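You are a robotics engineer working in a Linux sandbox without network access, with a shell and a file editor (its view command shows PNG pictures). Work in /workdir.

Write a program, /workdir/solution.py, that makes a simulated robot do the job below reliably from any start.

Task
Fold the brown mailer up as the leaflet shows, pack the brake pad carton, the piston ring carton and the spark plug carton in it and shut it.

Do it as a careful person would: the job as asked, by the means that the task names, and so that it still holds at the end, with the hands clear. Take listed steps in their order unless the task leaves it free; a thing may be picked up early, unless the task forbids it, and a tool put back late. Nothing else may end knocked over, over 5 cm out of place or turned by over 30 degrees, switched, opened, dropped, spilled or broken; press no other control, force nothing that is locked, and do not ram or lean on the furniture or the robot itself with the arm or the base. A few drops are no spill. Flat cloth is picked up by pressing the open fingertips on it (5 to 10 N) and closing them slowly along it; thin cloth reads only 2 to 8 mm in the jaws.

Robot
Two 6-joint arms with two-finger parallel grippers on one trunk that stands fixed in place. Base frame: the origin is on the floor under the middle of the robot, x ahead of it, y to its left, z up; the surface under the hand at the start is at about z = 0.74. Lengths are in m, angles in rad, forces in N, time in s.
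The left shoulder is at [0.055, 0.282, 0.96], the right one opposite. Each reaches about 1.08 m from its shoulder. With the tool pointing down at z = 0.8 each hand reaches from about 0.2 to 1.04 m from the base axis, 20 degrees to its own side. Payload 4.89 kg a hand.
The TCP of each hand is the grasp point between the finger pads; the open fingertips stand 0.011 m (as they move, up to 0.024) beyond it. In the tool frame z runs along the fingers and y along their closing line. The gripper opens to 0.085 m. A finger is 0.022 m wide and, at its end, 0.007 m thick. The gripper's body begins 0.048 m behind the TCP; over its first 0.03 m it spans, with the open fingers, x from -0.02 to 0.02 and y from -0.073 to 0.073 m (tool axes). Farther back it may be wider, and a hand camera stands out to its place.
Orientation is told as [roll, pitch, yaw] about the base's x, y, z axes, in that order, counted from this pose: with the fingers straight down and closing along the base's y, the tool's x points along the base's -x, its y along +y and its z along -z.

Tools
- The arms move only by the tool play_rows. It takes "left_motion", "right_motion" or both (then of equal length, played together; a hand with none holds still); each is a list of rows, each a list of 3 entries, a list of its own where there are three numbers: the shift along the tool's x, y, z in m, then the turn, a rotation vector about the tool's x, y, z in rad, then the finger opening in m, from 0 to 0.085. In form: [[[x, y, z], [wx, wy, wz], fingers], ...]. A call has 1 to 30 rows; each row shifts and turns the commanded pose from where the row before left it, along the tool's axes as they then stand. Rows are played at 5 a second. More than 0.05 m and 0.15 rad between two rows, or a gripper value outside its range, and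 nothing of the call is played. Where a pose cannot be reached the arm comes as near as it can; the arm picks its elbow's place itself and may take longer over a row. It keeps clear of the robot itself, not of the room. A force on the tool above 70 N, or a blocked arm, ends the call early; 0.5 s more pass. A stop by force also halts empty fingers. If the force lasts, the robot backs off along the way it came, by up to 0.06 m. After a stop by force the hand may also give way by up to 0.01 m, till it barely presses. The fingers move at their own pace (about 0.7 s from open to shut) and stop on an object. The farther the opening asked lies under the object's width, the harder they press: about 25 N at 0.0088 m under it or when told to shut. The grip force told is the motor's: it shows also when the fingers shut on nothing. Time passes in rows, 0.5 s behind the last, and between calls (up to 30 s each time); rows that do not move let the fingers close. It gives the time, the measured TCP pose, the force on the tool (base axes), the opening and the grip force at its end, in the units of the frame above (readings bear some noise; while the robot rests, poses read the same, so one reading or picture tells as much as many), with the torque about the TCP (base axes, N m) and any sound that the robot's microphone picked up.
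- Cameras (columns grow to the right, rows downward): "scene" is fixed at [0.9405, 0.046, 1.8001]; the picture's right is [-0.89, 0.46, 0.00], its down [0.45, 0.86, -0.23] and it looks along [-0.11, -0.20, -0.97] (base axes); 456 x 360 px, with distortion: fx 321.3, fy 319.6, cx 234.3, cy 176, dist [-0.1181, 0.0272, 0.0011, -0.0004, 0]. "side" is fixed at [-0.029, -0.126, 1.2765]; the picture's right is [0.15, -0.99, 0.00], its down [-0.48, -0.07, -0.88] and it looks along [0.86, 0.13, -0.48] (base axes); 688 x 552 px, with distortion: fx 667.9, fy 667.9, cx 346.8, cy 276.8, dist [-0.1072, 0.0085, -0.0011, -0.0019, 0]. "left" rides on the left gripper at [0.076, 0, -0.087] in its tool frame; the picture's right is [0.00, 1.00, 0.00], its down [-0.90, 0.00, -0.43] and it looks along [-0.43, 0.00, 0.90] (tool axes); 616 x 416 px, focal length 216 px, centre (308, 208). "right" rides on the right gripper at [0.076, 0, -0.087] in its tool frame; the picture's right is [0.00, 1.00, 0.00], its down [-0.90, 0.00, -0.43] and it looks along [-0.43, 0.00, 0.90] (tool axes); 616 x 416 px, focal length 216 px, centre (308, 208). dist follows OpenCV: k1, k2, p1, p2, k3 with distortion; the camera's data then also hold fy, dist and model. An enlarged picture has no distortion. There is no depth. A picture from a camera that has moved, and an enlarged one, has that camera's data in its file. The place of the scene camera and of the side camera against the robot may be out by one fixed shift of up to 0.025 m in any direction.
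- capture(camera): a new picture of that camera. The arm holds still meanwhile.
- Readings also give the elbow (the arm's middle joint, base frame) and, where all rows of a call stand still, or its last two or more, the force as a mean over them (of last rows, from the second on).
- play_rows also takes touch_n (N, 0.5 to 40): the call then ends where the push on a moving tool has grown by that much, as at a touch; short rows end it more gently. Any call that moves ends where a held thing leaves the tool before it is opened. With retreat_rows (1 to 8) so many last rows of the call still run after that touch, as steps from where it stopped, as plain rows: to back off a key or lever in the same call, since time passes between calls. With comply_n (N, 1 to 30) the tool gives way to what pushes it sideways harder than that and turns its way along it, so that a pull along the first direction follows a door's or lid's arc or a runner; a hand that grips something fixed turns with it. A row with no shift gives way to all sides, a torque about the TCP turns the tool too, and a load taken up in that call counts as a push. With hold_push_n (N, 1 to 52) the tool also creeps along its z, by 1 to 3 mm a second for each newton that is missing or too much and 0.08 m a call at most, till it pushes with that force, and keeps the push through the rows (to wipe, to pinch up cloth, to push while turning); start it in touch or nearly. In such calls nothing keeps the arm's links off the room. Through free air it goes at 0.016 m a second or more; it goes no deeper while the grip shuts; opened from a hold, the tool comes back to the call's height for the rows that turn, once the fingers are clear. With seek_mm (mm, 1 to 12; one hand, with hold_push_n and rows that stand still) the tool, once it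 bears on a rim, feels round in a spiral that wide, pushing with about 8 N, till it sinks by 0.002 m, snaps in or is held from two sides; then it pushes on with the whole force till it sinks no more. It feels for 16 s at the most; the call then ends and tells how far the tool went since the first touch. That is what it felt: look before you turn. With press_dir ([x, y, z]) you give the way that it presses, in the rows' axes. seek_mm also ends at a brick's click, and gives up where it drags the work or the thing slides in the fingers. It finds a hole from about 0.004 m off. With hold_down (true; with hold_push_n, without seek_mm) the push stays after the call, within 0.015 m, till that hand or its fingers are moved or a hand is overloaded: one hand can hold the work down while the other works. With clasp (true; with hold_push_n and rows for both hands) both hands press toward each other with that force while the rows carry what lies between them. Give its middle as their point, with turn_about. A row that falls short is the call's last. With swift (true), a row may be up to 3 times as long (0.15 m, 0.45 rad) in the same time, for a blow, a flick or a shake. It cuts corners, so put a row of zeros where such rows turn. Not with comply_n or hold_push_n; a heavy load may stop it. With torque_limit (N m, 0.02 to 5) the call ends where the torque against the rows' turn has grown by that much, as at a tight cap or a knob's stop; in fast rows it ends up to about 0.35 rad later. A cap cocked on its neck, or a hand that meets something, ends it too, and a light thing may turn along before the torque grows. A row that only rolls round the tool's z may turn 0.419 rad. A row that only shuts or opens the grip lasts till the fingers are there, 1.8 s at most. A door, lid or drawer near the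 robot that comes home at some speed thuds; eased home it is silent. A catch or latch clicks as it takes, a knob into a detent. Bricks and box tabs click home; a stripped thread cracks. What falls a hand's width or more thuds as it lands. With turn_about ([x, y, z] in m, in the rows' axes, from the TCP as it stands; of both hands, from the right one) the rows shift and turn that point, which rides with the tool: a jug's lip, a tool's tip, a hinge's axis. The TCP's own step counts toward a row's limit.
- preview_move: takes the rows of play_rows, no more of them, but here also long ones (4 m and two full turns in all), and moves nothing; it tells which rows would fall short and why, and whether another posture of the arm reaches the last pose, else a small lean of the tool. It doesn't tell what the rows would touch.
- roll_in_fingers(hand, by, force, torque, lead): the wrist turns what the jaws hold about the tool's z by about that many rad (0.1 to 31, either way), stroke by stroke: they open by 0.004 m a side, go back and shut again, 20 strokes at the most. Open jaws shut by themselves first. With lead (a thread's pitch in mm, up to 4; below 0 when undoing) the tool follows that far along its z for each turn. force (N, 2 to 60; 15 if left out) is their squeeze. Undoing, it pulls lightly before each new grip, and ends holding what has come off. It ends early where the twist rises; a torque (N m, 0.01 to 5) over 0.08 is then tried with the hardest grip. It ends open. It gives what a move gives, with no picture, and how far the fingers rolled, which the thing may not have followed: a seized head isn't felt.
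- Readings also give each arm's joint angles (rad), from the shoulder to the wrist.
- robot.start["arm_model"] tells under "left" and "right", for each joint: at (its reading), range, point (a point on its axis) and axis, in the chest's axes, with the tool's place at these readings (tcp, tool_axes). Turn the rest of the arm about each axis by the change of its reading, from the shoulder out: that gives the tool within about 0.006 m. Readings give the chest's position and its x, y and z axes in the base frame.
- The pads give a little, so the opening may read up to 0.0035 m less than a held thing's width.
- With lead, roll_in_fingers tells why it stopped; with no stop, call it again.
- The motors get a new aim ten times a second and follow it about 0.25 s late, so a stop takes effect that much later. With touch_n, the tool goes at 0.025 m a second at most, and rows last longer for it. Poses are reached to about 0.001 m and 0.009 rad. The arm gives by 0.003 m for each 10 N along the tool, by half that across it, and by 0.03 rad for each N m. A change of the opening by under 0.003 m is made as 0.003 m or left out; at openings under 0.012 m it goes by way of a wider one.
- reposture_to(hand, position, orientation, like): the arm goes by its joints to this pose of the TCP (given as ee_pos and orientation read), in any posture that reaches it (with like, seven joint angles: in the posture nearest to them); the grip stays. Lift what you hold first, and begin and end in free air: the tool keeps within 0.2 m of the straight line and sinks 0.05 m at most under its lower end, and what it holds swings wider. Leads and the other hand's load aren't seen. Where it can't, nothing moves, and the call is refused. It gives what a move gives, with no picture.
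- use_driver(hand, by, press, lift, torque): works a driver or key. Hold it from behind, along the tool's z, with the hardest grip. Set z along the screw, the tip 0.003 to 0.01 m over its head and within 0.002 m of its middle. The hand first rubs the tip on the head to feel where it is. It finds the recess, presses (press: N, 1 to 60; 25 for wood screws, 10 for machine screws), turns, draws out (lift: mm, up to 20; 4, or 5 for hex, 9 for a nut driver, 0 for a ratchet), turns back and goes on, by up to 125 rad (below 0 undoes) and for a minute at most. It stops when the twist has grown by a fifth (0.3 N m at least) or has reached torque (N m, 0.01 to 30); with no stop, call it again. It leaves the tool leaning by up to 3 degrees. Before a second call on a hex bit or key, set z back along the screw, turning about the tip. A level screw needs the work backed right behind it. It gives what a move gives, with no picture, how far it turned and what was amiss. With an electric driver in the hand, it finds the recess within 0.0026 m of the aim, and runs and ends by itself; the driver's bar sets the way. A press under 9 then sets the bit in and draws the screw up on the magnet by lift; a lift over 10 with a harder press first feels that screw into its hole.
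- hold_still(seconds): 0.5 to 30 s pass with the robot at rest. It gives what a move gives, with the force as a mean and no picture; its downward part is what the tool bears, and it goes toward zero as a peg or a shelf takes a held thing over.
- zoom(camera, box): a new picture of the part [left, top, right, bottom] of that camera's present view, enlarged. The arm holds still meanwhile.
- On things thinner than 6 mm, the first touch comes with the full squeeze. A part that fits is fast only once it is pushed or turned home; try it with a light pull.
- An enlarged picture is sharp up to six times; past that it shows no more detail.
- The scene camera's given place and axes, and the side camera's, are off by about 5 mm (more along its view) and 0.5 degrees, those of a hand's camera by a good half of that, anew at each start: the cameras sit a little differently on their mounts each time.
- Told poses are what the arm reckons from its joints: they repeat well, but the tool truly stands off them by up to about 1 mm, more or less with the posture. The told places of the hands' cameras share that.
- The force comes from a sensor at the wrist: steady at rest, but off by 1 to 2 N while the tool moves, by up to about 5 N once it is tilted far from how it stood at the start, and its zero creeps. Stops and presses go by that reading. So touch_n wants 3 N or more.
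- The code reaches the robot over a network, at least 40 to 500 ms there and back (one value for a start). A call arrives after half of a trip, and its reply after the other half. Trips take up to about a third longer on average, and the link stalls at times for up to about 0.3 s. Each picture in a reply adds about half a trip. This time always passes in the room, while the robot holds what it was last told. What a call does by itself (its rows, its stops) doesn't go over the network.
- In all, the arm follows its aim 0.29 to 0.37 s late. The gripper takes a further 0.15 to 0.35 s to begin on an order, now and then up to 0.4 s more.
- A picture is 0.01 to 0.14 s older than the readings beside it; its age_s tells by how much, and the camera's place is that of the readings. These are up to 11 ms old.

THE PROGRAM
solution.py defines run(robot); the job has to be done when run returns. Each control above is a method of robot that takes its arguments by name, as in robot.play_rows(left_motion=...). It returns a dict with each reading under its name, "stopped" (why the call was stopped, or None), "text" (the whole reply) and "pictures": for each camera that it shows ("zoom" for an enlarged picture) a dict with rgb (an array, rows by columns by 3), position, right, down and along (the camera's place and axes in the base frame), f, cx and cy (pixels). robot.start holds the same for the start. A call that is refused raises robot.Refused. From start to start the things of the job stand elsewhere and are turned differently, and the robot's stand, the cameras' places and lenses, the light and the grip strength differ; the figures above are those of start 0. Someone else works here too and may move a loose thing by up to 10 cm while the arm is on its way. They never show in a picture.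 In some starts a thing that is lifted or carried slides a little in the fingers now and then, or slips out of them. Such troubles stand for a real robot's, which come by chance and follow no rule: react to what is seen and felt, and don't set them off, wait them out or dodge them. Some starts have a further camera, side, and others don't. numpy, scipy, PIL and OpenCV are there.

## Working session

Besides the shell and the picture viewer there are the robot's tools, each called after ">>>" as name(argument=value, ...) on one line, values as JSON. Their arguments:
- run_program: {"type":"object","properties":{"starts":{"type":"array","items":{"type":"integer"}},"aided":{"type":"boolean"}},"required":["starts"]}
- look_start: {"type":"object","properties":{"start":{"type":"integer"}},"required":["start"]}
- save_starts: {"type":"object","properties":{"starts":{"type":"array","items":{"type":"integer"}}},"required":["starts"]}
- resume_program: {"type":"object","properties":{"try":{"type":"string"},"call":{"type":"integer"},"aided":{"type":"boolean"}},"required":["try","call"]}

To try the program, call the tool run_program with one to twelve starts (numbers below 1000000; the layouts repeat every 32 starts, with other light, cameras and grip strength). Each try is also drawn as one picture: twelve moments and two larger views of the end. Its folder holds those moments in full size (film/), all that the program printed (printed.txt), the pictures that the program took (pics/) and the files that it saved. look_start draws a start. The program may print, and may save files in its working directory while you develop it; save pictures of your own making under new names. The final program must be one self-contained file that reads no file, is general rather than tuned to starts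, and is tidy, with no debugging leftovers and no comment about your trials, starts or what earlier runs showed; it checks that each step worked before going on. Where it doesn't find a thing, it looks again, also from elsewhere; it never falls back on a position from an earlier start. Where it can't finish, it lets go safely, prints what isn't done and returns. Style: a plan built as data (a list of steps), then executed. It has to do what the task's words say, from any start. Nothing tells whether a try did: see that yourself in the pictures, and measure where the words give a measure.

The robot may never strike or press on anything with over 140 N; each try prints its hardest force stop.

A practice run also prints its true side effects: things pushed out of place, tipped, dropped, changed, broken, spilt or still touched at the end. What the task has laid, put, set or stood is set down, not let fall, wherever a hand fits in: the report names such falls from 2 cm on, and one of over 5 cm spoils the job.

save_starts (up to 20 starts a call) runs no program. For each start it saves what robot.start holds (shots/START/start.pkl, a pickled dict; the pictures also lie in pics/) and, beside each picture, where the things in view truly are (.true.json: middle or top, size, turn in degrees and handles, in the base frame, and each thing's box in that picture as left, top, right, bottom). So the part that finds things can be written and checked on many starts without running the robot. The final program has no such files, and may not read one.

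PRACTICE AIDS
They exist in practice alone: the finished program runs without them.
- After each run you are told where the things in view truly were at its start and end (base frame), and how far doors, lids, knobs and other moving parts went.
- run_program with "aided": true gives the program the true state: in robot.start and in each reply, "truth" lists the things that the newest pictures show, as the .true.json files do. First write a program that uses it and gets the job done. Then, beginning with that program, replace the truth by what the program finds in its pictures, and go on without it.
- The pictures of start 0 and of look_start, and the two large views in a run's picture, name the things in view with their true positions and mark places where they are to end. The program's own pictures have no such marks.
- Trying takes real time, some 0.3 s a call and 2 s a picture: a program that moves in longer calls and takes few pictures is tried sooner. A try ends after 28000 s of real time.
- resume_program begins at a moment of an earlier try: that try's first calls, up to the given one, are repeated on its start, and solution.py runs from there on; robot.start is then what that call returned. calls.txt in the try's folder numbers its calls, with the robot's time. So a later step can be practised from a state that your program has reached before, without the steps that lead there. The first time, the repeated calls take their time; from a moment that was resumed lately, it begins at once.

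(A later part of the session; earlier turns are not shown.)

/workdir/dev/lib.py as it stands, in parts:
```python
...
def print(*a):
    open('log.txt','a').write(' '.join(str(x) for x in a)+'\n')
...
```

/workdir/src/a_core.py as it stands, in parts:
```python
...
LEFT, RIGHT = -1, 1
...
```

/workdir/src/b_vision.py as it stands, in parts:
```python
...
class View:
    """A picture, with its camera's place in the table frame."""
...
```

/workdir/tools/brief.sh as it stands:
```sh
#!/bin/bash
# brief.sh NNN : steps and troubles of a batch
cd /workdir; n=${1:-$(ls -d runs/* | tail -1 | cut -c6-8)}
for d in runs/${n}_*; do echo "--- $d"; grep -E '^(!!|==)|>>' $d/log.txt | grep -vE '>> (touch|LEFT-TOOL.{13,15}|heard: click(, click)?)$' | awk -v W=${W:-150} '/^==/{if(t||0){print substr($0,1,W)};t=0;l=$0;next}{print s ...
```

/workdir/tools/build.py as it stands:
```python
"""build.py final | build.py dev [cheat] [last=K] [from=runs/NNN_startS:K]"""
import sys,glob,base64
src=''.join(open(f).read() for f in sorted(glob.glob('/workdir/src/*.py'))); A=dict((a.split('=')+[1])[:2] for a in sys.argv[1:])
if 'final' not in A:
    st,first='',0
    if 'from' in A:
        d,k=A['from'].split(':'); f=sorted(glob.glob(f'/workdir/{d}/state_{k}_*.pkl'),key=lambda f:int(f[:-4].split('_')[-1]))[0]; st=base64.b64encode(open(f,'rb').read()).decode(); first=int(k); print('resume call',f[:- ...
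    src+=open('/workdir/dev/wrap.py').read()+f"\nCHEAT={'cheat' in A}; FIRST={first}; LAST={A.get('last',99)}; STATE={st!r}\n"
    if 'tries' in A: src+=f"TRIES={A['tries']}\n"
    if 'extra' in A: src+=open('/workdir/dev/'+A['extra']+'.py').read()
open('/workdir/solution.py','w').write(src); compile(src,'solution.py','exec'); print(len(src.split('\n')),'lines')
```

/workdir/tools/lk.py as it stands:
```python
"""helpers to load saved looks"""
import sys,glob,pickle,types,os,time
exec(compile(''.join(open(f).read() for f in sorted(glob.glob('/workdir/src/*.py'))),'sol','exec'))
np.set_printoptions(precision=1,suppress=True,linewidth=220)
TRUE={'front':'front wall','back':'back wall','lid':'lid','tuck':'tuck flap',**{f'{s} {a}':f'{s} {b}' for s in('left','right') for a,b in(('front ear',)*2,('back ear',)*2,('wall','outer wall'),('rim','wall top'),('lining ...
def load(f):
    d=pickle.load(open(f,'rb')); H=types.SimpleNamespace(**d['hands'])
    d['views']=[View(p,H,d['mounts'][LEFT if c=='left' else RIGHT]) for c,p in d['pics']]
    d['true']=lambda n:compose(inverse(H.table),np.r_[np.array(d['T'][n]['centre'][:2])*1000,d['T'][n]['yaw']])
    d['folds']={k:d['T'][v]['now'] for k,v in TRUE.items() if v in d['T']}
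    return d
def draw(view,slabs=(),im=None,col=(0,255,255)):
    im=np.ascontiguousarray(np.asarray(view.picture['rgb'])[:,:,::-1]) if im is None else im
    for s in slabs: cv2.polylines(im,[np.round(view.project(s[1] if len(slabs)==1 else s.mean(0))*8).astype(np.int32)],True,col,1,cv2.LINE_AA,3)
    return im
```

```bash
cd /workdir && cat > tmp/lf.py <<'E'
exec(open('/workdir/tools/lk.py').read())
L=pickle.load(open('/workdir/tools/layouts.pkl','rb')); ims=[]
print([(i,*np.round([L[i]['leaflet'][0],L[i]['leaflet'][1]-L[i]['leaflet'][0],L[i]['leaflet'][2]]).astype(int).tolist()) for i in range(32)])
for r,i in(('058_start24',24),('057_start2',2)):
    st=pickle.load(open(glob.glob(f'/workdir/runs/{r}/state_1_*')[0],'rb')); d=pickle.load(open(f'/workdir/runs/{r}/look_004.pkl','rb'))
    v=View(d['pics'][1][1],types.SimpleNamespace(**st['hands']),st['mounts'][RIGHT]); im=None
    for (a,b,f),col in((st['site']['leaflet'],(0,255,255)),(L[i]['leaflet'],(255,0,255))):
        im=draw(v,[np.array([[(a,f,0),(b,f,0),(b,f+80,320),(a,f+80,320)]]*2,float)],im,col)
    ims.append(im)
cv2.imwrite('/workdir/tmp/m.png',np.hstack(ims))
E
python3 tmp/lf.py
```

```text
[(0, 644, 424, 329), (1, 576, 492, 317), (2, 577, 483, 317), (3, 648, 420, 325), (4, 565, 499, 314), (5, 608, 460, 301), (6, 632, 436, 313), (7, 596, 472, 357), (8, 616, 448, 333), (9, 664, 404, 313), (10, 600, 468, 345), (11, 616, 452, 310), (12, 652, 416, 273), (13, 564, 500, 257), (14, 596, 472, 277), (15, 588, 480, 273), (16, 544, 512, 256), (17, 604, 464, 337), (18, 652, 416, 269), (19, 584, 484, 293), (20, 616, 452, 349), (21, 624, 444, 337), (22, 644, 424, 313), (23, 584, 484, 293), (24, 576, 492, 297), (25, 616, 452, 321), (26, 624, 444, 337), (27, 644, 424, 325), (28, 624, 444, 329), (29, 616, 452, 257), (30,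 624, 444, 313), (31, 604, 464, 345)]
```

View /workdir/tmp/m.png

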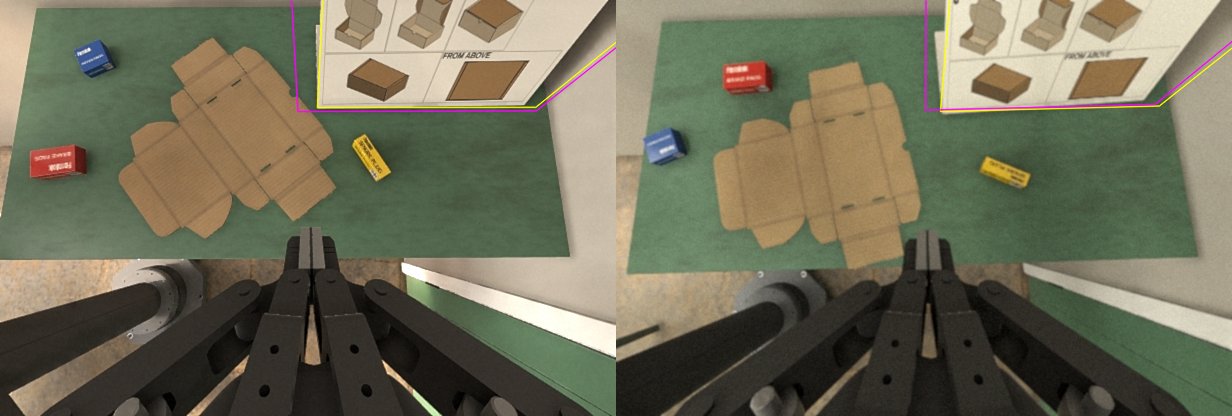

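```bash
cd /workdir && python3 tools/dry.py 5 | cut -c1-200 | tail -1; python3 tools/build.py dev
```

```text
    park red->[ 55. 205.] park yellow->[755. 105.] slide[(-120, 122, 0, 0), (164, -71, 0, 0)]->[317. 103.   0.] slide[(-120, 122, 0, 0), (120, 122, 0, 0)]->[325.  73.   0.] | calls 207 time 469 cpu 12
1664 lines
```

>>> run_program(starts=[33,37,39,40,41,43,45,47], aided=true)

```text
start 33: the program ran to its end; ended at 548 s after 252 calls; force stops 0; side effects: none; picture: runs/062_start33/film.png
truly, at the start (base frame, m): brown mailer middle [0.68, -0.186, 0.741], turned -33.0 degrees; brake pad carton middle [0.608, 0.158, 0.751], turned 9.0 degrees; brown mailer inside top [0.682, -0.183, 0.743], turned -33.0 degrees; piston ring carton middle [0.839, 0.118, 0.749], turned 52.0 degrees; spark plug carton middle [0.993, -0.36, 0.752], turned -145.0 degrees; brown mailer right front ear middle [0.735, -0.323, 0.741], turned to -0.0 degrees (shut 90.0, open 0.0); brown mailer front wall middle [0.633, -0.257, 0.741], turned to 0.0 degrees (shut 90.0, open 0.0); brown mailer left lid wing middle [0.685, 0.015, 0.741], turned to 0.0 degrees (shut 90.0, open 0.0); brown mailer right outer wall middle [0.784, -0.255, 0.741], turned to -0.0 degrees (shut 90.0, open 0.0); brown mailer right wall top middle [0.809, -0.271, 0.741], turned to 0.0 degrees (shut 90.0, open 0.0); brown mailer left front ear middle [0.533, -0.19, 0.741], turned to -0.0 degrees (shut 90.0, open 0.0); brown mailer left back ear middle [0.625, -0.049, 0.741], turned to 0.0 degrees (shut 90.0, open 0.0); brown mailer right inner wall middle [0.834, -0.287, 0.741], turned to 0.0 degrees (shut 90.0, open 0.0); brown mailer left inner wall middle [0.526, -0.085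, 0.741], turned to 0.0 degrees (shut 90.0, open 0.0); brown mailer tuck flap middle [0.817, 0.023, 0.741], turned to -0.0 degrees (shut 90.0, open 0.0); brown mailer left wall top middle [0.55, -0.101, 0.741], turned to 0.0 degrees (shut 90.0, open 0.0)
truly, at the end (base frame, m): brown mailer middle [0.633, -0.165, 0.741], turned -43.0 degrees; brake pad carton middle [0.597, -0.126, 0.754], turned 47.0 degrees; brown mailer inside top [0.636, -0.162, 0.743], turned -43.0 degrees; piston ring carton middle [0.671, -0.194, 0.752], turned 47.0 degrees; spark plug carton middle [0.632, -0.161, 0.755], turned -133.0 degrees; brown mailer right wall top middle [0.702, -0.23, 0.794], turned to 93.3 degrees (shut 90.0, open 0.0); brown mailer left wall top middle [0.564, -0.1, 0.795], turned to 89.6 degrees (shut 90.0, open 0.0); brown mailer right back ear middle [0.724, -0.207, 0.766], turned to 89.5 degrees (shut 90.0, open 0.0); brown mailer left back ear middle [0.586, -0.076, 0.766], turned to 89.5 degrees (shut 90.0, open 0.0); brown mailer right outer wall middle [0.705, -0.233, 0.768], turned to 89.5 degrees (shut 90.0, open 0.0); brown mailer left outer wall middle [0.561, -0.098, 0.768], turned to 89.5 degrees (shut 90.0, open 0.0); brown mailer right inner wall middle [0.699, -0.228, 0.768], turned to 86.0 degrees (shut 90.0, open 0.0); brown mailer right lid wing middle [0.696, -0.225, 0.773], turned to 90.7 degrees (shut 90.0, open 0.0); brown mailer left inner wall middle [0.566, -0.102, 0.769], turned to 89.7 degrees (shut 90.0, open 0.0); brown mailer left lid wing middle [0.57, -0.106, 0.773], turned to 90.8 degrees (shut 90.0, open 0.0); brown mailer right front ear middle [0.679, -0.255, 0.767], turned to 89.5 degrees (shut 90.0, open 0.0)
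truly, parts that move: brown mailer right front ear turns from 90 (shut) to 0 (open) degrees: -0 at the start, -2.4 to 163.8 on the way, 89.5 at the end; brown mailer front wall turns from 90 (shut) to 0 (open) degrees: 0 at the start, -2.8 to 135.6 on the way, 89.2 at the end; brown mailer left lid wing turns from 90 (shut) to 0 (open) degrees: 0 at the start, 0 to 172 on the way, 90.8 at the end; brown mailer right outer wall turns from 90 (shut) to 0 (open) degrees: -0 at the start, -0.1 to 90.5 on the way, 89.5 at the end; brown mailer right wall top turns from 90 (shut) to 0 (open) degrees: 0 at the start, -0.6 to 99.1 on the way, 93.3 at the end; brown mailer left front ear turns from 90 (shut) to 0 (open) degrees: -0 at the start, -2.4 to 171.5 on the way, 89.5 at the end; brown mailer left back ear turns from 90 (shut) to 0 (open) degrees: 0 at the start, -57.5 to 163.7 on the way, 89.5 at the end; brown mailer right inner wall turns from 90 (shut) to 0 (open) degrees: 0 at the start, 0 to 108.3 on the way, 86 at the end
The mailer is folded, packed and shut.

start 37: the program ran to its end; ended at 469 s after 241 calls; force stops 0; side effects: none; picture: runs/062_start37/film.png
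truly, at the start (base frame, m): brown mailer middle [0.751, 0.013, 0.741], turned -20.0 degrees; brake pad carton middle [0.46, 0.119, 0.751], turned 93.0 degrees; brown mailer inside top [0.752, 0.017, 0.743], turned -20.0 degrees; piston ring carton middle [0.601, 0.266, 0.749], turned 61.0 degrees; spark plug carton middle [0.884, -0.31, 0.752], turned 70.0 degrees; brown mailer left lid wing middle [0.711, 0.21, 0.741], turned to 0.0 degrees (shut 90.0, open 0.0); brown mailer tuck flap middle [0.838, 0.247, 0.741], turned to -0.0 degrees (shut 90.0, open 0.0); brown mailer left back ear middle [0.667, 0.134, 0.741], turned to 0.0 degrees (shut 90.0, open 0.0); brown mailer lid middle [0.81, 0.172, 0.741], turned to -0.0 degrees (shut 90.0, open 0.0); brown mailer back wall middle [0.781, 0.093, 0.741], turned to -0.0 degrees (shut 90.0, open 0.0); brown mailer left inner wall middle [0.578, 0.077, 0.741], turned to 0.0 degrees (shut 90.0, open 0.0); brown mailer left wall top middle [0.606, 0.067, 0.741], turned to 0.0 degrees (shut 90.0, open 0.0); brown mailer left outer wall middle [0.634, 0.056, 0.741], turned to -0.0 degrees (shut 90.0, open 0.0); brown mailer left front ear middle [0.608, -0.024, 0.741], turned to -0.0 degrees (shut 90.0, open 0.0); brown mailer right lid wing middle [0.91, 0.136, 0.741], turned to 0.0 degrees (shut 90.0, open 0.0); brown mailer front wall middle [0.721, -0.067, 0.741], turned to 0.0 degrees (shut 90.0, open 0.0)
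truly, at the end (base frame, m): brown mailer middle [0.604, -0.08, 0.742], turned -48.0 degrees; brake pad carton middle [0.502, 0.211, 0.751], turned -135.0 degrees; brown mailer inside top [0.607, -0.077, 0.743], turned -48.0 degrees; piston ring carton middle [0.601, 0.266, 0.749], turned 61.0 degrees; spark plug carton middle [0.944, -0.301, 0.752], turned 45.0 degrees; brown mailer left lid wing middle [0.65, 0.096, 0.805], turned to 51.1 degrees (shut 90.0, open 0.0); brown mailer right inner wall middle [0.728, -0.216, 0.742], turned to -0.0 degrees (shut 90.0, open 0.0); brown mailer left inner wall middle [0.48, 0.056, 0.742], turned to -0.0 degrees (shut 90.0, open 0.0); brown mailer right lid wing middle [0.793, -0.051, 0.791], turned to -0.0 degrees (shut 90.0, open 0.0); brown mailer left back ear middle [0.583, 0.064, 0.753], turned to -0.0 degrees (shut 90.0, open 0.0); brown mailer right back ear middle [0.745, -0.114, 0.753], turned to -0.0 degrees (shut 90.0, open 0.0); brown mailer right wall top middle [0.708, -0.195, 0.742], turned to -0.0 degrees (shut 90.0, open 0.0); brown mailer left wall top middle [0.499, 0.034, 0.742], turned to -0.0 degrees (shut 90.0, open 0.0); brown mailer left outer wall middle [0.52, 0.012, 0.742], turned to 0.0 degrees (shut 90.0, open 0.0); brown mailer right outer wall middle [0.688, -0.172, 0.742], turned to 0.3 degrees (shut 90.0, open 0.0); brown mailer right front ear middle [0.623, -0.226, 0.742], turned to 1.2 degrees (shut 90.0, open 0.0)
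truly, parts that move: brown mailer left lid wing turns from 90 (shut) to 0 (open) degrees: 0 at the start, 0 to 97.4 on the way, 51.1 at the end; brown mailer tuck flap turns from 90 (shut) to 0 (open) degrees: -0 at the start, -0 to -0 on the way, -0 at the end; brown mailer left back ear turns from 90 (shut) to 0 (open) degrees: 0 at the start, 0 to 0 on the way, -0 at the end; brown mailer lid turns from 90 (shut) to 0 (open) degrees: -0 at the start, -0.9 to 8 on the way, 0.6 at the end; brown mailer back wall turns from 90 (shut) to 0 (open) degrees: -0 at the start, -0.3 to 66.7 on the way, 26.1 at the end; brown mailer left inner wall turns from 90 (shut) to 0 (open) degrees: 0 at the start, 0 to 0 on the way, -0 at the end; brown mailer left wall top turns from 90 (shut) to 0 (open) degrees: 0 at the start, 0 to 0 on the way, -0 at the end; brown mailer left outer wall turns from 90 (shut) to 0 (open) degrees: -0 at the start, -0.1 to 0.1 on the way, 0 at the end
Stopped: the back panel does not stand as it should.
Not done: raise the back wall; crease the back wall; raise the front wall; fold in the right ears; fold in the left ears; roll the left wall over and lock it; roll the right wall over and lock it; pack the piston ring carton; pack the brake pad carton; pack the spark plug carton; fold the lid's right wing; fold the lid's left wing; fold the tuck flap; shut the lid.

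start 39: the program ran to its end; ended at 624 s after 315 calls; force stops 0; side effects: none; picture: runs/062_start39/film.png
truly, at the start (base frame, m): brown mailer middle [0.699, -0.082, 0.741], turned -72.0 degrees; brake pad carton middle [0.614, 0.165, 0.751], turned 52.0 degrees; brown mailer inside top [0.702, -0.081, 0.743], turned -72.0 degrees; piston ring carton middle [0.495, 0.078, 0.749], turned 75.0 degrees; spark plug carton middle [0.94, -0.378, 0.752], turned -3.0 degrees; brown mailer right inner wall middle [0.757, -0.257, 0.741], turned to 0.0 degrees (shut 90.0, open 0.0); brown mailer right front ear middle [0.657, -0.224, 0.741], turned to -0.0 degrees (shut 90.0, open 0.0); brown mailer right wall top middle [0.748, -0.229, 0.741], turned to 0.0 degrees (shut 90.0, open 0.0); brown mailer right outer wall middle [0.738, -0.201, 0.741], turned to -0.0 degrees (shut 90.0, open 0.0); brown mailer left inner wall middle [0.64, 0.092, 0.741], turned to 0.0 degrees (shut 90.0, open 0.0); brown mailer left wall top middle [0.65, 0.065, 0.741], turned to 0.0 degrees (shut 90.0, open 0.0); brown mailer left front ear middle [0.58, 0.006, 0.741], turned to -0.0 degrees (shut 90.0, open 0.0); brown mailer left outer wall middle [0.659, 0.036, 0.741], turned to -0.0 degrees (shut 90.0, open 0.0); brown mailer right back ear middle [0.817, -0.17, 0.741], turned to 0.0 degrees (shut 90.0, open 0.0); brown mailer front wall middle [0.618, -0.109, 0.741], turned to 0.0 degrees (shut 90.0, open 0.0); brown mailer left back ear middle [0.74, 0.059, 0.741], turned to 0.0 degrees (shut 90.0, open 0.0)
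truly, at the end (base frame, m): brown mailer middle [0.63, -0.172, 0.741], turned -43.0 degrees; brake pad carton middle [0.594, -0.134, 0.754], turned -133.0 degrees; brown mailer inside top [0.633, -0.169, 0.743], turned -43.0 degrees; piston ring carton middle [0.671, -0.204, 0.752], turned 137.0 degrees; spark plug carton middle [0.632, -0.171, 0.755], turned 47.0 degrees; brown mailer left wall top middle [0.561, -0.107, 0.794], turned to 90.5 degrees (shut 90.0, open 0.0); brown mailer right wall top middle [0.7, -0.237, 0.794], turned to 91.8 degrees (shut 90.0, open 0.0); brown mailer left back ear middle [0.583, -0.084, 0.766], turned to 89.5 degrees (shut 90.0, open 0.0); brown mailer right back ear middle [0.722, -0.214, 0.766], turned to 89.5 degrees (shut 90.0, open 0.0); brown mailer left outer wall middle [0.558, -0.105, 0.768], turned to 89.5 degrees (shut 90.0, open 0.0); brown mailer right outer wall middle [0.702, -0.24, 0.768], turned to 89.5 degrees (shut 90.0, open 0.0); brown mailer left inner wall middle [0.563, -0.11, 0.768], turned to 88.7 degrees (shut 90.0, open 0.0); brown mailer left lid wing middle [0.566, -0.113, 0.773], turned to 89.8 degrees (shut 90.0, open 0.0); brown mailer right lid wing middle [0.694, -0.232, 0.773], turned to 89.0 degrees (shut 90.0, open 0.0); brown mailer right inner wall middle [0.697, -0.235, 0.768], turned to 87.4 degrees (shut 90.0, open 0.0); brown mailer left front ear middle [0.538, -0.132, 0.767], turned to 89.5 degrees (shut 90.0, open 0.0)
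truly, parts that move: brown mailer right inner wall turns from 90 (shut) to 0 (open) degrees: 0 at the start, 0 to 107.5 on the way, 87.4 at the end; brown mailer right front ear turns from 90 (shut) to 0 (open) degrees: -0 at the start, -1.7 to 164.3 on the way, 89.5 at the end; brown mailer right wall top turns from 90 (shut) to 0 (open) degrees: 0 at the start, -0.7 to 98.7 on the way, 91.8 at the end; brown mailer right outer wall turns from 90 (shut) to 0 (open) degrees: -0 at the start, -0.1 to 90.5 on the way, 89.5 at the end; brown mailer left inner wall turns from 90 (shut) to 0 (open) degrees: 0 at the start, 0 to 111.1 on the way, 88.7 at the end; brown mailer left wall top turns from 90 (shut) to 0 (open) degrees: 0 at the start, 0 to 98.5 on the way, 90.5 at the end; brown mailer left front ear turns from 90 (shut) to 0 (open) degrees: -0 at the start, -1.7 to 171.9 on the way, 89.5 at the end; brown mailer left outer wall turns from 90 (shut) to 0 (open) degrees: -0 at the start, -0 to 90.5 on the way, 89.5 at the end
The mailer is folded, packed and shut.

start 40: the program ran to its end; ended at 651 s after 309 calls; force stops 0; side effects: none; picture: runs/062_start40/film.png
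truly, at the start (base frame, m): brown mailer middle [0.772, -0.046, 0.741], turned -52.0 degrees; brake pad carton middle [0.514, 0.053, 0.751], turned -70.0 degrees; brown mailer inside top [0.775, -0.044, 0.743], turned -52.0 degrees; piston ring carton middle [0.727, 0.223, 0.749], turned 88.0 degrees; spark plug carton middle [0.99, -0.378, 0.752], turned 117.0 degrees; brown mailer left inner wall middle [0.658, 0.098, 0.741], turned to 0.0 degrees (shut 90.0, open 0.0); brown mailer left wall top middle [0.676, 0.075, 0.741], turned to 0.0 degrees (shut 90.0, open 0.0); brown mailer left outer wall middle [0.695, 0.052, 0.741], turned to -0.0 degrees (shut 90.0, open 0.0); brown mailer left back ear middle [0.763, 0.101, 0.741], turned to 0.0 degrees (shut 90.0, open 0.0); brown mailer left front ear middle [0.631, -0.004, 0.741], turned to -0.0 degrees (shut 90.0, open 0.0); brown mailer left lid wing middle [0.841, 0.143, 0.741], turned to 0.0 degrees (shut 90.0, open 0.0); brown mailer front wall middle [0.705, -0.099, 0.741], turned to 0.0 degrees (shut 90.0, open 0.0); brown mailer right front ear middle [0.781, -0.193, 0.741], turned to -0.0 degrees (shut 90.0, open 0.0); brown mailer back wall middle [0.839, 0.007, 0.741], turned to -0.0 degrees (shut 90.0, open 0.0); brown mailer lid middle [0.905, 0.059, 0.741], turned to -0.0 degrees (shut 90.0, open 0.0); brown mailer right outer wall middle [0.85, -0.144, 0.741], turned to -0.0 degrees (shut 90.0, open 0.0)
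truly, at the end (base frame, m): brown mailer middle [0.606, -0.072, 0.741], turned -46.0 degrees; brake pad carton middle [0.57, -0.033, 0.754], turned 44.0 degrees; brown mailer inside top [0.609, -0.069, 0.743], turned -46.0 degrees; piston ring carton middle [0.644, -0.106, 0.752], turned 134.0 degrees; spark plug carton middle [0.608, -0.07, 0.755], turned -136.0 degrees; brown mailer right wall top middle [0.672, -0.14, 0.794], turned to 93.3 degrees (shut 90.0, open 0.0); brown mailer left wall top middle [0.54, -0.004, 0.794], turned to 91.3 degrees (shut 90.0, open 0.0); brown mailer right back ear middle [0.696, -0.118, 0.766], turned to 89.5 degrees (shut 90.0, open 0.0); brown mailer left back ear middle [0.563, 0.019, 0.766], turned to 89.5 degrees (shut 90.0, open 0.0); brown mailer right outer wall middle [0.675, -0.143, 0.768], turned to 89.5 degrees (shut 90.0, open 0.0); brown mailer left outer wall middle [0.537, -0.002, 0.768], turned to 89.5 degrees (shut 90.0, open 0.0); brown mailer right inner wall middle [0.67, -0.138, 0.768], turned to 85.9 degrees (shut 90.0, open 0.0); brown mailer right lid wing middle [0.666, -0.135, 0.773], turned to 90.7 degrees (shut 90.0, open 0.0); brown mailer left inner wall middle [0.542, -0.007, 0.768], turned to 87.9 degrees (shut 90.0, open 0.0); brown mailer left lid wing middle [0.545, -0.011, 0.773], turned to 90.9 degrees (shut 90.0, open 0.0); brown mailer right front ear middle [0.648, -0.164, 0.767], turned to 89.5 degrees (shut 90.0, open 0.0)
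truly, parts that move: brown mailer left inner wall turns from 90 (shut) to 0 (open) degrees: 0 at the start, 0 to 108.8 on the way, 87.9 at the end; brown mailer left wall top turns from 90 (shut) to 0 (open) degrees: 0 at the start, 0 to 98.5 on the way, 91.3 at the end; brown mailer left outer wall turns from 90 (shut) to 0 (open) degrees: -0 at the start, -0.1 to 90.5 on the way, 89.5 at the end; brown mailer left back ear turns from 90 (shut) to 0 (open) degrees: 0 at the start, -68.5 to 162.7 on the way, 89.5 at the end; brown mailer left front ear turns from 90 (shut) to 0 (open) degrees: -0 at the start, -1.7 to 171.7 on the way, 89.5 at the end; brown mailer left lid wing turns from 90 (shut) to 0 (open) degrees: 0 at the start, -0.1 to 172 on the way, 90.9 at the end; brown mailer front wall turns from 90 (shut) to 0 (open) degrees: 0 at the start, -3 to 135.2 on the way, 89.1 at the end; brown mailer right front ear turns from 90 (shut) to 0 (open) degrees: -0 at the start, -1.7 to 164.8 on the way, 89.5 at the end
The mailer is folded, packed and shut.

start 41: the program ran to its end; ended at 628 s after 284 calls; force stops 0; side effects: none; picture: runs/062_start41/film.png
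truly, at the start (base frame, m): brown mailer middle [0.774, -0.083, 0.741], turned -23.0 degrees; brake pad carton middle [0.516, 0.176, 0.751], turned -79.0 degrees; brown mailer inside top [0.776, -0.079, 0.743], turned -23.0 degrees; piston ring carton middle [0.672, 0.244, 0.749], turned -177.0 degrees; spark plug carton middle [0.943, -0.284, 0.752], turned 130.0 degrees; brown mailer left front ear middle [0.63, -0.114, 0.741], turned to -0.0 degrees (shut 90.0, open 0.0); brown mailer left lid wing middle [0.742, 0.116, 0.741], turned to 0.0 degrees (shut 90.0, open 0.0); brown mailer front wall middle [0.741, -0.161, 0.741], turned to 0.0 degrees (shut 90.0, open 0.0); brown mailer left wall top middle [0.631, -0.023, 0.741], turned to 0.0 degrees (shut 90.0, open 0.0); brown mailer left back ear middle [0.695, 0.042, 0.741], turned to 0.0 degrees (shut 90.0, open 0.0); brown mailer left outer wall middle [0.659, -0.035, 0.741], turned to -0.0 degrees (shut 90.0, open 0.0); brown mailer left inner wall middle [0.604, -0.012, 0.741], turned to 0.0 degrees (shut 90.0, open 0.0); brown mailer tuck flap middle [0.87, 0.148, 0.741], turned to -0.0 degrees (shut 90.0, open 0.0); brown mailer lid middle [0.839, 0.074, 0.741], turned to -0.0 degrees (shut 90.0, open 0.0); brown mailer back wall middle [0.807, -0.004, 0.741], turned to -0.0 degrees (shut 90.0, open 0.0); brown mailer right front ear middle [0.853, -0.207, 0.741], turned to -0.0 degrees (shut 90.0, open 0.0)
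truly, at the end (base frame, m): brown mailer middle [0.607, -0.076, 0.741], turned -45.0 degrees; brake pad carton middle [0.573, -0.037, 0.754], turned 46.0 degrees; piston ring carton middle [0.644, -0.109, 0.752], turned -44.0 degrees; spark plug carton middle [0.606, -0.071, 0.755], turned -134.0 degrees; brown mailer right wall top middle [0.675, -0.143, 0.794], turned to 93.2 degrees (shut 90.0, open 0.0); brown mailer left wall top middle [0.54, -0.009, 0.794], turned to 91.5 degrees (shut 90.0, open 0.0); brown mailer left back ear middle [0.563, 0.014, 0.766], turned to 89.5 degrees (shut 90.0, open 0.0); brown mailer right outer wall middle [0.677, -0.146, 0.768], turned to 89.5 degrees (shut 90.0, open 0.0); brown mailer left outer wall middle [0.538, -0.007, 0.768], turned to 89.5 degrees (shut 90.0, open 0.0); brown mailer right inner wall middle [0.672, -0.141, 0.768], turned to 86.0 degrees (shut 90.0, open 0.0); brown mailer right lid wing middle [0.669, -0.138, 0.773], turned to 90.5 degrees (shut 90.0, open 0.0); brown mailer left inner wall middle [0.543, -0.012, 0.768], turned to 87.7 degrees (shut 90.0, open 0.0); brown mailer left lid wing middle [0.546, -0.016, 0.773], turned to 91.0 degrees (shut 90.0, open 0.0); brown mailer right front ear middle [0.651, -0.167, 0.767], turned to 89.5 degrees (shut 90.0, open 0.0); brown mailer left front ear middle [0.516, -0.033, 0.767], turned to 89.5 degrees (shut 90.0, open 0.0); brown mailer lid middle [0.608, -0.076, 0.792], turned to 90.9 degrees (shut 90.0, open 0.0)
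truly, parts that move: brown mailer left front ear turns from 90 (shut) to 0 (open) degrees: -0 at the start, -1.2 to 171.7 on the way, 89.5 at the end; brown mailer left lid wing turns from 90 (shut) to 0 (open) degrees: 0 at the start, 0 to 172 on the way, 91 at the end; brown mailer front wall turns from 90 (shut) to 0 (open) degrees: 0 at the start, -3.1 to 134.8 on the way, 89.1 at the end; brown mailer left wall top turns from 90 (shut) to 0 (open) degrees: 0 at the start, 0 to 98.2 on the way, 91.5 at the end; brown mailer left back ear turns from 90 (shut) to 0 (open) degrees: 0 at the start, -59.6 to 162.7 on the way, 89.5 at the end; brown mailer left outer wall turns from 90 (shut) to 0 (open) degrees: -0 at the start, -0 to 90.5 on the way, 89.5 at the end; brown mailer left inner wall turns from 90 (shut) to 0 (open) degrees: 0 at the start, 0 to 108.2 on the way, 87.7 at the end; brown mailer tuck flap turns from 90 (shut) to 0 (open) degrees: -0 at the start, -0.5 to 113.3 on the way, 88.6 at the end
The mailer is folded, packed and shut.

start 43: the program ran to its end; ended at 614 s after 316 calls; force stops 0; side effects: none; picture: runs/062_start43/film.png
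truly, at the start (base frame, m): brown mailer middle [0.661, -0.164, 0.741], turned -64.0 degrees; brake pad carton middle [0.53, 0.096, 0.751], turned 171.0 degrees; brown mailer inside top [0.665, -0.162, 0.743], turned -64.0 degrees; piston ring carton middle [0.435, 0.017, 0.749], turned 116.0 degrees; spark plug carton middle [0.84, -0.411, 0.752], turned -175.0 degrees; brown mailer right front ear middle [0.638, -0.309, 0.741], turned to -0.0 degrees (shut 90.0, open 0.0); brown mailer front wall middle [0.584, -0.201, 0.741], turned to 0.0 degrees (shut 90.0, open 0.0); brown mailer right outer wall middle [0.715, -0.277, 0.741], turned to -0.0 degrees (shut 90.0, open 0.0); brown mailer right wall top middle [0.728, -0.303, 0.741], turned to 0.0 degrees (shut 90.0, open 0.0); brown mailer right inner wall middle [0.741, -0.33, 0.741], turned to 0.0 degrees (shut 90.0, open 0.0); brown mailer left inner wall middle [0.581, 0.002, 0.741], turned to 0.0 degrees (shut 90.0, open 0.0); brown mailer left wall top middle [0.594, -0.024, 0.741], turned to 0.0 degrees (shut 90.0, open 0.0); brown mailer left outer wall middle [0.607, -0.051, 0.741], turned to -0.0 degrees (shut 90.0, open 0.0); brown mailer left back ear middle [0.685, -0.018, 0.741], turned to 0.0 degrees (shut 90.0, open 0.0); brown mailer left front ear middle [0.533, -0.092, 0.741], turned to -0.0 degrees (shut 90.0, open 0.0); brown mailer right back ear middle [0.79, -0.236, 0.741], turned to 0.0 degrees (shut 90.0, open 0.0)
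truly, at the end (base frame, m): brown mailer middle [0.632, -0.24, 0.741], turned -46.0 degrees; brake pad carton middle [0.598, -0.202, 0.754], turned -136.0 degrees; brown mailer inside top [0.635, -0.237, 0.743], turned -46.0 degrees; piston ring carton middle [0.667, -0.274, 0.752], turned -136.0 degrees; spark plug carton middle [0.633, -0.235, 0.755], turned -136.0 degrees; brown mailer right wall top middle [0.698, -0.308, 0.794], turned to 92.5 degrees (shut 90.0, open 0.0); brown mailer left wall top middle [0.566, -0.171, 0.795], turned to 90.4 degrees (shut 90.0, open 0.0); brown mailer right back ear middle [0.722, -0.286, 0.766], turned to 89.5 degrees (shut 90.0, open 0.0); brown mailer left back ear middle [0.59, -0.149, 0.766], turned to 89.5 degrees (shut 90.0, open 0.0); brown mailer right outer wall middle [0.701, -0.311, 0.768], turned to 89.5 degrees (shut 90.0, open 0.0); brown mailer left outer wall middle [0.564, -0.169, 0.768], turned to 89.5 degrees (shut 90.0, open 0.0); brown mailer right lid wing middle [0.692, -0.303, 0.773], turned to 89.6 degrees (shut 90.0, open 0.0); brown mailer right inner wall middle [0.696, -0.305, 0.768], turned to 86.7 degrees (shut 90.0, open 0.0); brown mailer left inner wall middle [0.569, -0.174, 0.768], turned to 88.8 degrees (shut 90.0, open 0.0); brown mailer left lid wing middle [0.571, -0.177, 0.773], turned to 89.8 degrees (shut 90.0, open 0.0); brown mailer right front ear middle [0.674, -0.331, 0.767], turned to 89.5 degrees (shut 90.0, open 0.0)
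truly, parts that move: brown mailer right front ear turns from 90 (shut) to 0 (open) degrees: -0 at the start, -1.6 to 163.3 on the way, 89.5 at the end; brown mailer front wall turns from 90 (shut) to 0 (open) degrees: 0 at the start, -3.2 to 135.1 on the way, 89.2 at the end; brown mailer right outer wall turns from 90 (shut) to 0 (open) degrees: -0 at the start, -0 to 90.5 on the way, 89.5 at the end; brown mailer right wall top turns from 90 (shut) to 0 (open) degrees: 0 at the start, -0.7 to 99.2 on the way, 92.5 at the end; brown mailer right inner wall turns from 90 (shut) to 0 (open) degrees: 0 at the start, 0 to 107.2 on the way, 86.7 at the end; brown mailer left inner wall turns from 90 (shut) to 0 (open) degrees: 0 at the start, 0 to 109.9 on the way, 88.8 at the end; brown mailer left wall top turns from 90 (shut) to 0 (open) degrees: 0 at the start, 0 to 92.8 on the way, 90.4 at the end; brown mailer left outer wall turns from 90 (shut) to 0 (open) degrees: -0 at the start, -0.1 to 90.5 on the way, 89.5 at the end
The mailer is folded, packed and shut.

start 45: the program ran to its end; ended at 1010 s after 430 calls; force stops 0; side effects: none; picture: runs/062_start45/film.png
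truly, at the start (base frame, m): brown mailer middle [0.77, -0.047, 0.741], turned -45.0 degrees; brake pad carton middle [0.56, 0.174, 0.751], turned -88.0 degrees; brown mailer inside top [0.773, -0.044, 0.743], turned -45.0 degrees; piston ring carton middle [0.737, 0.234, 0.749], turned 24.0 degrees; spark plug carton middle [0.96, -0.347, 0.752], turned -93.0 degrees; brown mailer front wall middle [0.71, -0.107, 0.741], turned to 0.0 degrees (shut 90.0, open 0.0); brown mailer right front ear middle [0.796, -0.192, 0.741], turned to -0.0 degrees (shut 90.0, open 0.0); brown mailer left inner wall middle [0.64, 0.084, 0.741], turned to 0.0 degrees (shut 90.0, open 0.0); brown mailer left front ear middle [0.625, -0.021, 0.741], turned to -0.0 degrees (shut 90.0, open 0.0); brown mailer right outer wall middle [0.859, -0.135, 0.741], turned to -0.0 degrees (shut 90.0, open 0.0); brown mailer right wall top middle [0.88, -0.157, 0.741], turned to 0.0 degrees (shut 90.0, open 0.0); brown mailer right inner wall middle [0.9, -0.177, 0.741], turned to 0.0 degrees (shut 90.0, open 0.0); brown mailer left wall top middle [0.661, 0.063, 0.741], turned to 0.0 degrees (shut 90.0, open 0.0); brown mailer left outer wall middle [0.682, 0.042, 0.741], turned to -0.0 degrees (shut 90.0, open 0.0); brown mailer left back ear middle [0.745, 0.098, 0.741], turned to 0.0 degrees (shut 90.0, open 0.0); brown mailer right back ear middle [0.915, -0.073, 0.741], turned to 0.0 degrees (shut 90.0, open 0.0)
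truly, at the end (base frame, m): brown mailer middle [0.615, -0.079, 0.741], turned -45.0 degrees; brake pad carton middle [0.582, -0.041, 0.754], turned 45.0 degrees; brown mailer inside top [0.618, -0.076, 0.743], turned -45.0 degrees; piston ring carton middle [0.653, -0.111, 0.752], turned 135.0 degrees; spark plug carton middle [0.617, -0.076, 0.755], turned -135.0 degrees; brown mailer left wall top middle [0.548, -0.011, 0.794], turned to 91.9 degrees (shut 90.0, open 0.0); brown mailer right wall top middle [0.682, -0.146, 0.794], turned to 93.4 degrees (shut 90.0, open 0.0); brown mailer right back ear middle [0.705, -0.123, 0.766], turned to 89.5 degrees (shut 90.0, open 0.0); brown mailer left back ear middle [0.571, 0.012, 0.766], turned to 89.5 degrees (shut 90.0, open 0.0); brown mailer left outer wall middle [0.546, -0.009, 0.768], turned to 89.5 degrees (shut 90.0, open 0.0); brown mailer right outer wall middle [0.685, -0.149, 0.768], turned to 89.5 degrees (shut 90.0, open 0.0); brown mailer left inner wall middle [0.551, -0.014, 0.768], turned to 87.4 degrees (shut 90.0, open 0.0); brown mailer right inner wall middle [0.68, -0.144, 0.768], turned to 85.8 degrees (shut 90.0, open 0.0); brown mailer left lid wing middle [0.554, -0.018, 0.773], turned to 91.4 degrees (shut 90.0, open 0.0); brown mailer right lid wing middle [0.676, -0.14, 0.773], turned to 91.9 degrees (shut 90.0, open 0.0); brown mailer left front ear middle [0.524, -0.035, 0.767], turned to 89.5 degrees (shut 90.0, open 0.0)
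truly, parts that move: brown mailer front wall turns from 90 (shut) to 0 (open) degrees: 0 at the start, -3.1 to 135.2 on the way, 89.2 at the end; brown mailer right front ear turns from 90 (shut) to 0 (open) degrees: -0 at the start, -1.7 to 164.9 on the way, 89.5 at the end; brown mailer left inner wall turns from 90 (shut) to 0 (open) degrees: 0 at the start, 0 to 107.6 on the way, 87.4 at the end; brown mailer left front ear turns from 90 (shut) to 0 (open) degrees: -0 at the start, -1.7 to 172 on the way, 89.5 at the end; brown mailer right outer wall turns from 90 (shut) to 0 (open) degrees: -0 at the start, -0 to 90.5 on the way, 89.5 at the end; brown mailer right wall top turns from 90 (shut) to 0 (open) degrees: 0 at the start, -0.7 to 99.2 on the way, 93.4 at the end; brown mailer right inner wall turns from 90 (shut) to 0 (open) degrees: 0 at the start, 0 to 109.5 on the way, 85.8 at the end; brown mailer left wall top turns from 90 (shut) to 0 (open) degrees: 0 at the start, 0 to 98.4 on the way, 91.9 at the end
The mailer is folded, packed and shut.

start 47: the program ran to its end; ended at 652 s after 283 calls; force stops 0; side effects: none; picture: runs/062_start47/film.png
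truly, at the start (base frame, m): brown mailer middle [0.763, -0.059, 0.741], turned -29.0 degrees; brake pad carton middle [0.67, 0.212, 0.751], turned -178.0 degrees; brown mailer inside top [0.765, -0.056, 0.743], turned -29.0 degrees; piston ring carton middle [0.486, 0.153, 0.749], turned -24.0 degrees; spark plug carton middle [0.925, -0.284, 0.752], turned -106.0 degrees; brown mailer left inner wall middle [0.602, 0.03, 0.741], turned to 0.0 degrees (shut 90.0, open 0.0); brown mailer left wall top middle [0.627, 0.015, 0.741], turned to 0.0 degrees (shut 90.0, open 0.0); brown mailer left back ear middle [0.698, 0.073, 0.741], turned to 0.0 degrees (shut 90.0, open 0.0); brown mailer left outer wall middle [0.653, 0.001, 0.741], turned to -0.0 degrees (shut 90.0, open 0.0); brown mailer left lid wing middle [0.752, 0.142, 0.741], turned to 0.0 degrees (shut 90.0, open 0.0); brown mailer front wall middle [0.722, -0.134, 0.741], turned to 0.0 degrees (shut 90.0, open 0.0); brown mailer left front ear middle [0.616, -0.075, 0.741], turned to -0.0 degrees (shut 90.0, open 0.0); brown mailer right front ear middle [0.828, -0.192, 0.741], turned to -0.0 degrees (shut 90.0, open 0.0); brown mailer back wall middle [0.804, 0.016, 0.741], turned to -0.0 degrees (shut 90.0, open 0.0); brown mailer lid middle [0.845, 0.089, 0.741], turned to -0.0 degrees (shut 90.0, open 0.0)
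truly, at the end (base frame, m): brown mailer middle [0.605, -0.071, 0.741], turned -44.0 degrees; brake pad carton middle [0.571, -0.037, 0.754], turned -130.0 degrees; brown mailer inside top [0.608, -0.068, 0.743], turned -44.0 degrees; piston ring carton middle [0.645, -0.103, 0.752], turned 47.0 degrees; spark plug carton middle [0.606, -0.069, 0.755], turned -133.0 degrees; brown mailer right wall top middle [0.674, -0.137, 0.794], turned to 93.3 degrees (shut 90.0, open 0.0); brown mailer left wall top middle [0.537, -0.005, 0.794], turned to 91.4 degrees (shut 90.0, open 0.0); brown mailer right back ear middle [0.696, -0.114, 0.766], turned to 89.5 degrees (shut 90.0, open 0.0); brown mailer left back ear middle [0.559, 0.018, 0.766], turned to 89.5 degrees (shut 90.0, open 0.0); brown mailer right outer wall middle [0.676, -0.139, 0.768], turned to 89.5 degrees (shut 90.0, open 0.0); brown mailer left outer wall middle [0.534, -0.003, 0.768], turned to 89.5 degrees (shut 90.0, open 0.0); brown mailer right inner wall middle [0.671, -0.134, 0.768], turned to 85.9 degrees (shut 90.0, open 0.0); brown mailer left inner wall middle [0.539, -0.008, 0.768], turned to 87.8 degrees (shut 90.0, open 0.0); brown mailer right lid wing middle [0.668, -0.132, 0.773], turned to 90.4 degrees (shut 90.0, open 0.0); brown mailer left lid wing middle [0.543, -0.012, 0.773], turned to 91.4 degrees (shut 90.0, open 0.0); brown mailer right front ear middle [0.651, -0.161, 0.767], turned to 89.5 degrees (shut 90.0, open 0.0)
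truly, parts that move: brown mailer left inner wall turns from 90 (shut) to 0 (open) degrees: 0 at the start, 0 to 108.2 on the way, 87.8 at the end; brown mailer left wall top turns from 90 (shut) to 0 (open) degrees: 0 at the start, 0 to 98.6 on the way, 91.4 at the end; brown mailer left back ear turns from 90 (shut) to 0 (open) degrees: 0 at the start, -65.6 to 164.3 on the way, 89.5 at the end; brown mailer left outer wall turns from 90 (shut) to 0 (open) degrees: -0 at the start, -0 to 90.5 on the way, 89.5 at the end; brown mailer left lid wing turns from 90 (shut) to 0 (open) degrees: 0 at the start, 0 to 172 on the way, 91.4 at the end; brown mailer front wall turns from 90 (shut) to 0 (open) degrees: 0 at the start, -3 to 134.9 on the way, 89.1 at the end; brown mailer left front ear turns from 90 (shut) to 0 (open) degrees: -0 at the start, -1.4 to 171.4 on the way, 89.5 at the end; brown mailer right front ear turns from 90 (shut) to 0 (open) degrees: -0 at the start, -1.4 to 166.2 on the way, 89.5 at the end
The mailer is folded, packed and shut.
```

```bash
cd /workdir && bash tools/brief.sh; n=$(ls -d runs/* | tail -1 | cut -c6-8); for d in runs/${n}_*; do echo ${d:9} $(grep -E '^== (1|8|11) ' $d/log.txt | sed -E 's/== ([0-9]+) .* #([0-9]+)-([0-9]+) t.*/\1:\2-\3/') slides $(( $(grep -cE '^#[0-9]+ slide.*touch' $d/log.txt)/2 )) pops $(grep -E '^#[0-9]+ slide.*ERR' $d/log.txt | grep -vc touch); done
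```

```text
--- runs/062_start33
== 15 shut the lid #234-252 t547 F=89 B=91 Lid=91 T=88 LFE=90 RFE=90 LBE=90 RBE=90 LO=90 LT=90 LI=90 RO=90 RT=93 RI=86 LW=91 RW=91 @1,-1,0
--- runs/062_start37
!! Trouble the mailer does not come to lie at the table's edge
== 1 slide the mailer to the table's edge #7-172 t315 @0,0,0
!! Trouble the back panel does not stand as it should
!! Trouble the back panel does not stand as it should
!! Trouble the back panel does not stand as it should
!! Trouble the back panel does not stand as it should
== 2 raise the back wall #172-239 t464 B=26 LW=51 @1,1,-0
== 2 raise the back wall #172-239 t464 B=26 LW=51 @1,1,-0
--- runs/062_start39
!! Trouble the back panel does not stand as it should
== 2 raise the back wall #73-118 t223 B=63 LW=10 @-1,1,0
== 15 shut the lid #298-315 t624 F=89 B=91 Lid=91 T=88 LFE=90 RFE=90 LBE=90 RBE=90 LO=90 LT=90 LI=89 RO=90 RT=92 RI=87 LW=90 RW=89 @-0,1,-0
--- runs/062_start40
!! Trouble a carton slipped from the fingers
== 1 slide the mailer to the table's edge #7-96 t178 @0,-0,-0
== 15 shut the lid #291-309 t650 F=89 B=91 Lid=91 T=89 LFE=90 RFE=90 LBE=90 RBE=90 LO=90 LT=91 LI=88 RO=90 RT=93 RI=86 LW=91 RW=91 @-0,-1,-0
--- runs/062_start41
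== 15 shut the lid #267-284 t628 F=89 B=91 Lid=91 T=89 LFE=90 RFE=90 LBE=90 RBE=90 LO=90 LT=92 LI=88 RO=90 RT=93 RI=86 LW=91 RW=90 @-1,-1,-0
--- runs/062_start43
!! Trouble a carton slipped from the fingers
== 1 slide the mailer to the table's edge #7-94 t161 @-1,-0,0
== 15 shut the lid #299-316 t614 F=89 B=91 Lid=91 T=88 LFE=90 RFE=90 LBE=90 RBE=90 LO=90 LT=90 LI=89 RO=90 RT=92 RI=87 LW=90 RW=90 @-0,-1,0
--- runs/062_start45
== 15 shut the lid #412-430 t1008 F=89 B=91 Lid=91 T=88 LFE=90 RFE=90 LBE=90 RBE=90 LO=90 LT=92 LI=87 RO=90 RT=93 RI=86 LW=91 RW=92 @0,-0,0
--- runs/062_start47
== 15 shut the lid #266-283 t651 F=89 B=91 Lid=91 T=89 LFE=90 RFE=90 LBE=90 RBE=90 LO=90 LT=91 LI=88 RO=90 RT=93 RI=86 LW=91 RW=90 @-1,0,-0
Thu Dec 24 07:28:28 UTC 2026
start33 1:7-35 8:118-138 11:186-201 slides 1 pops 0
start37 1:7-172 slides 11 pops 3
start39 1:7-73 8:189-208 11:250-265 slides 3 pops 1
start40 1:7-96 8:179-199 11:241-258 slides 4 pops 2
start41 1:7-73 8:157-177 11:219-234 slides 2 pops 1
start43 1:7-94 8:177-197 11:247-266 slides 4 pops 2
start45 1:7-84 8:302-322 11:364-379 slides 15 pops 2
start47 1:7-72 8:156-176 11:218-233 slides 3 pops 0
```

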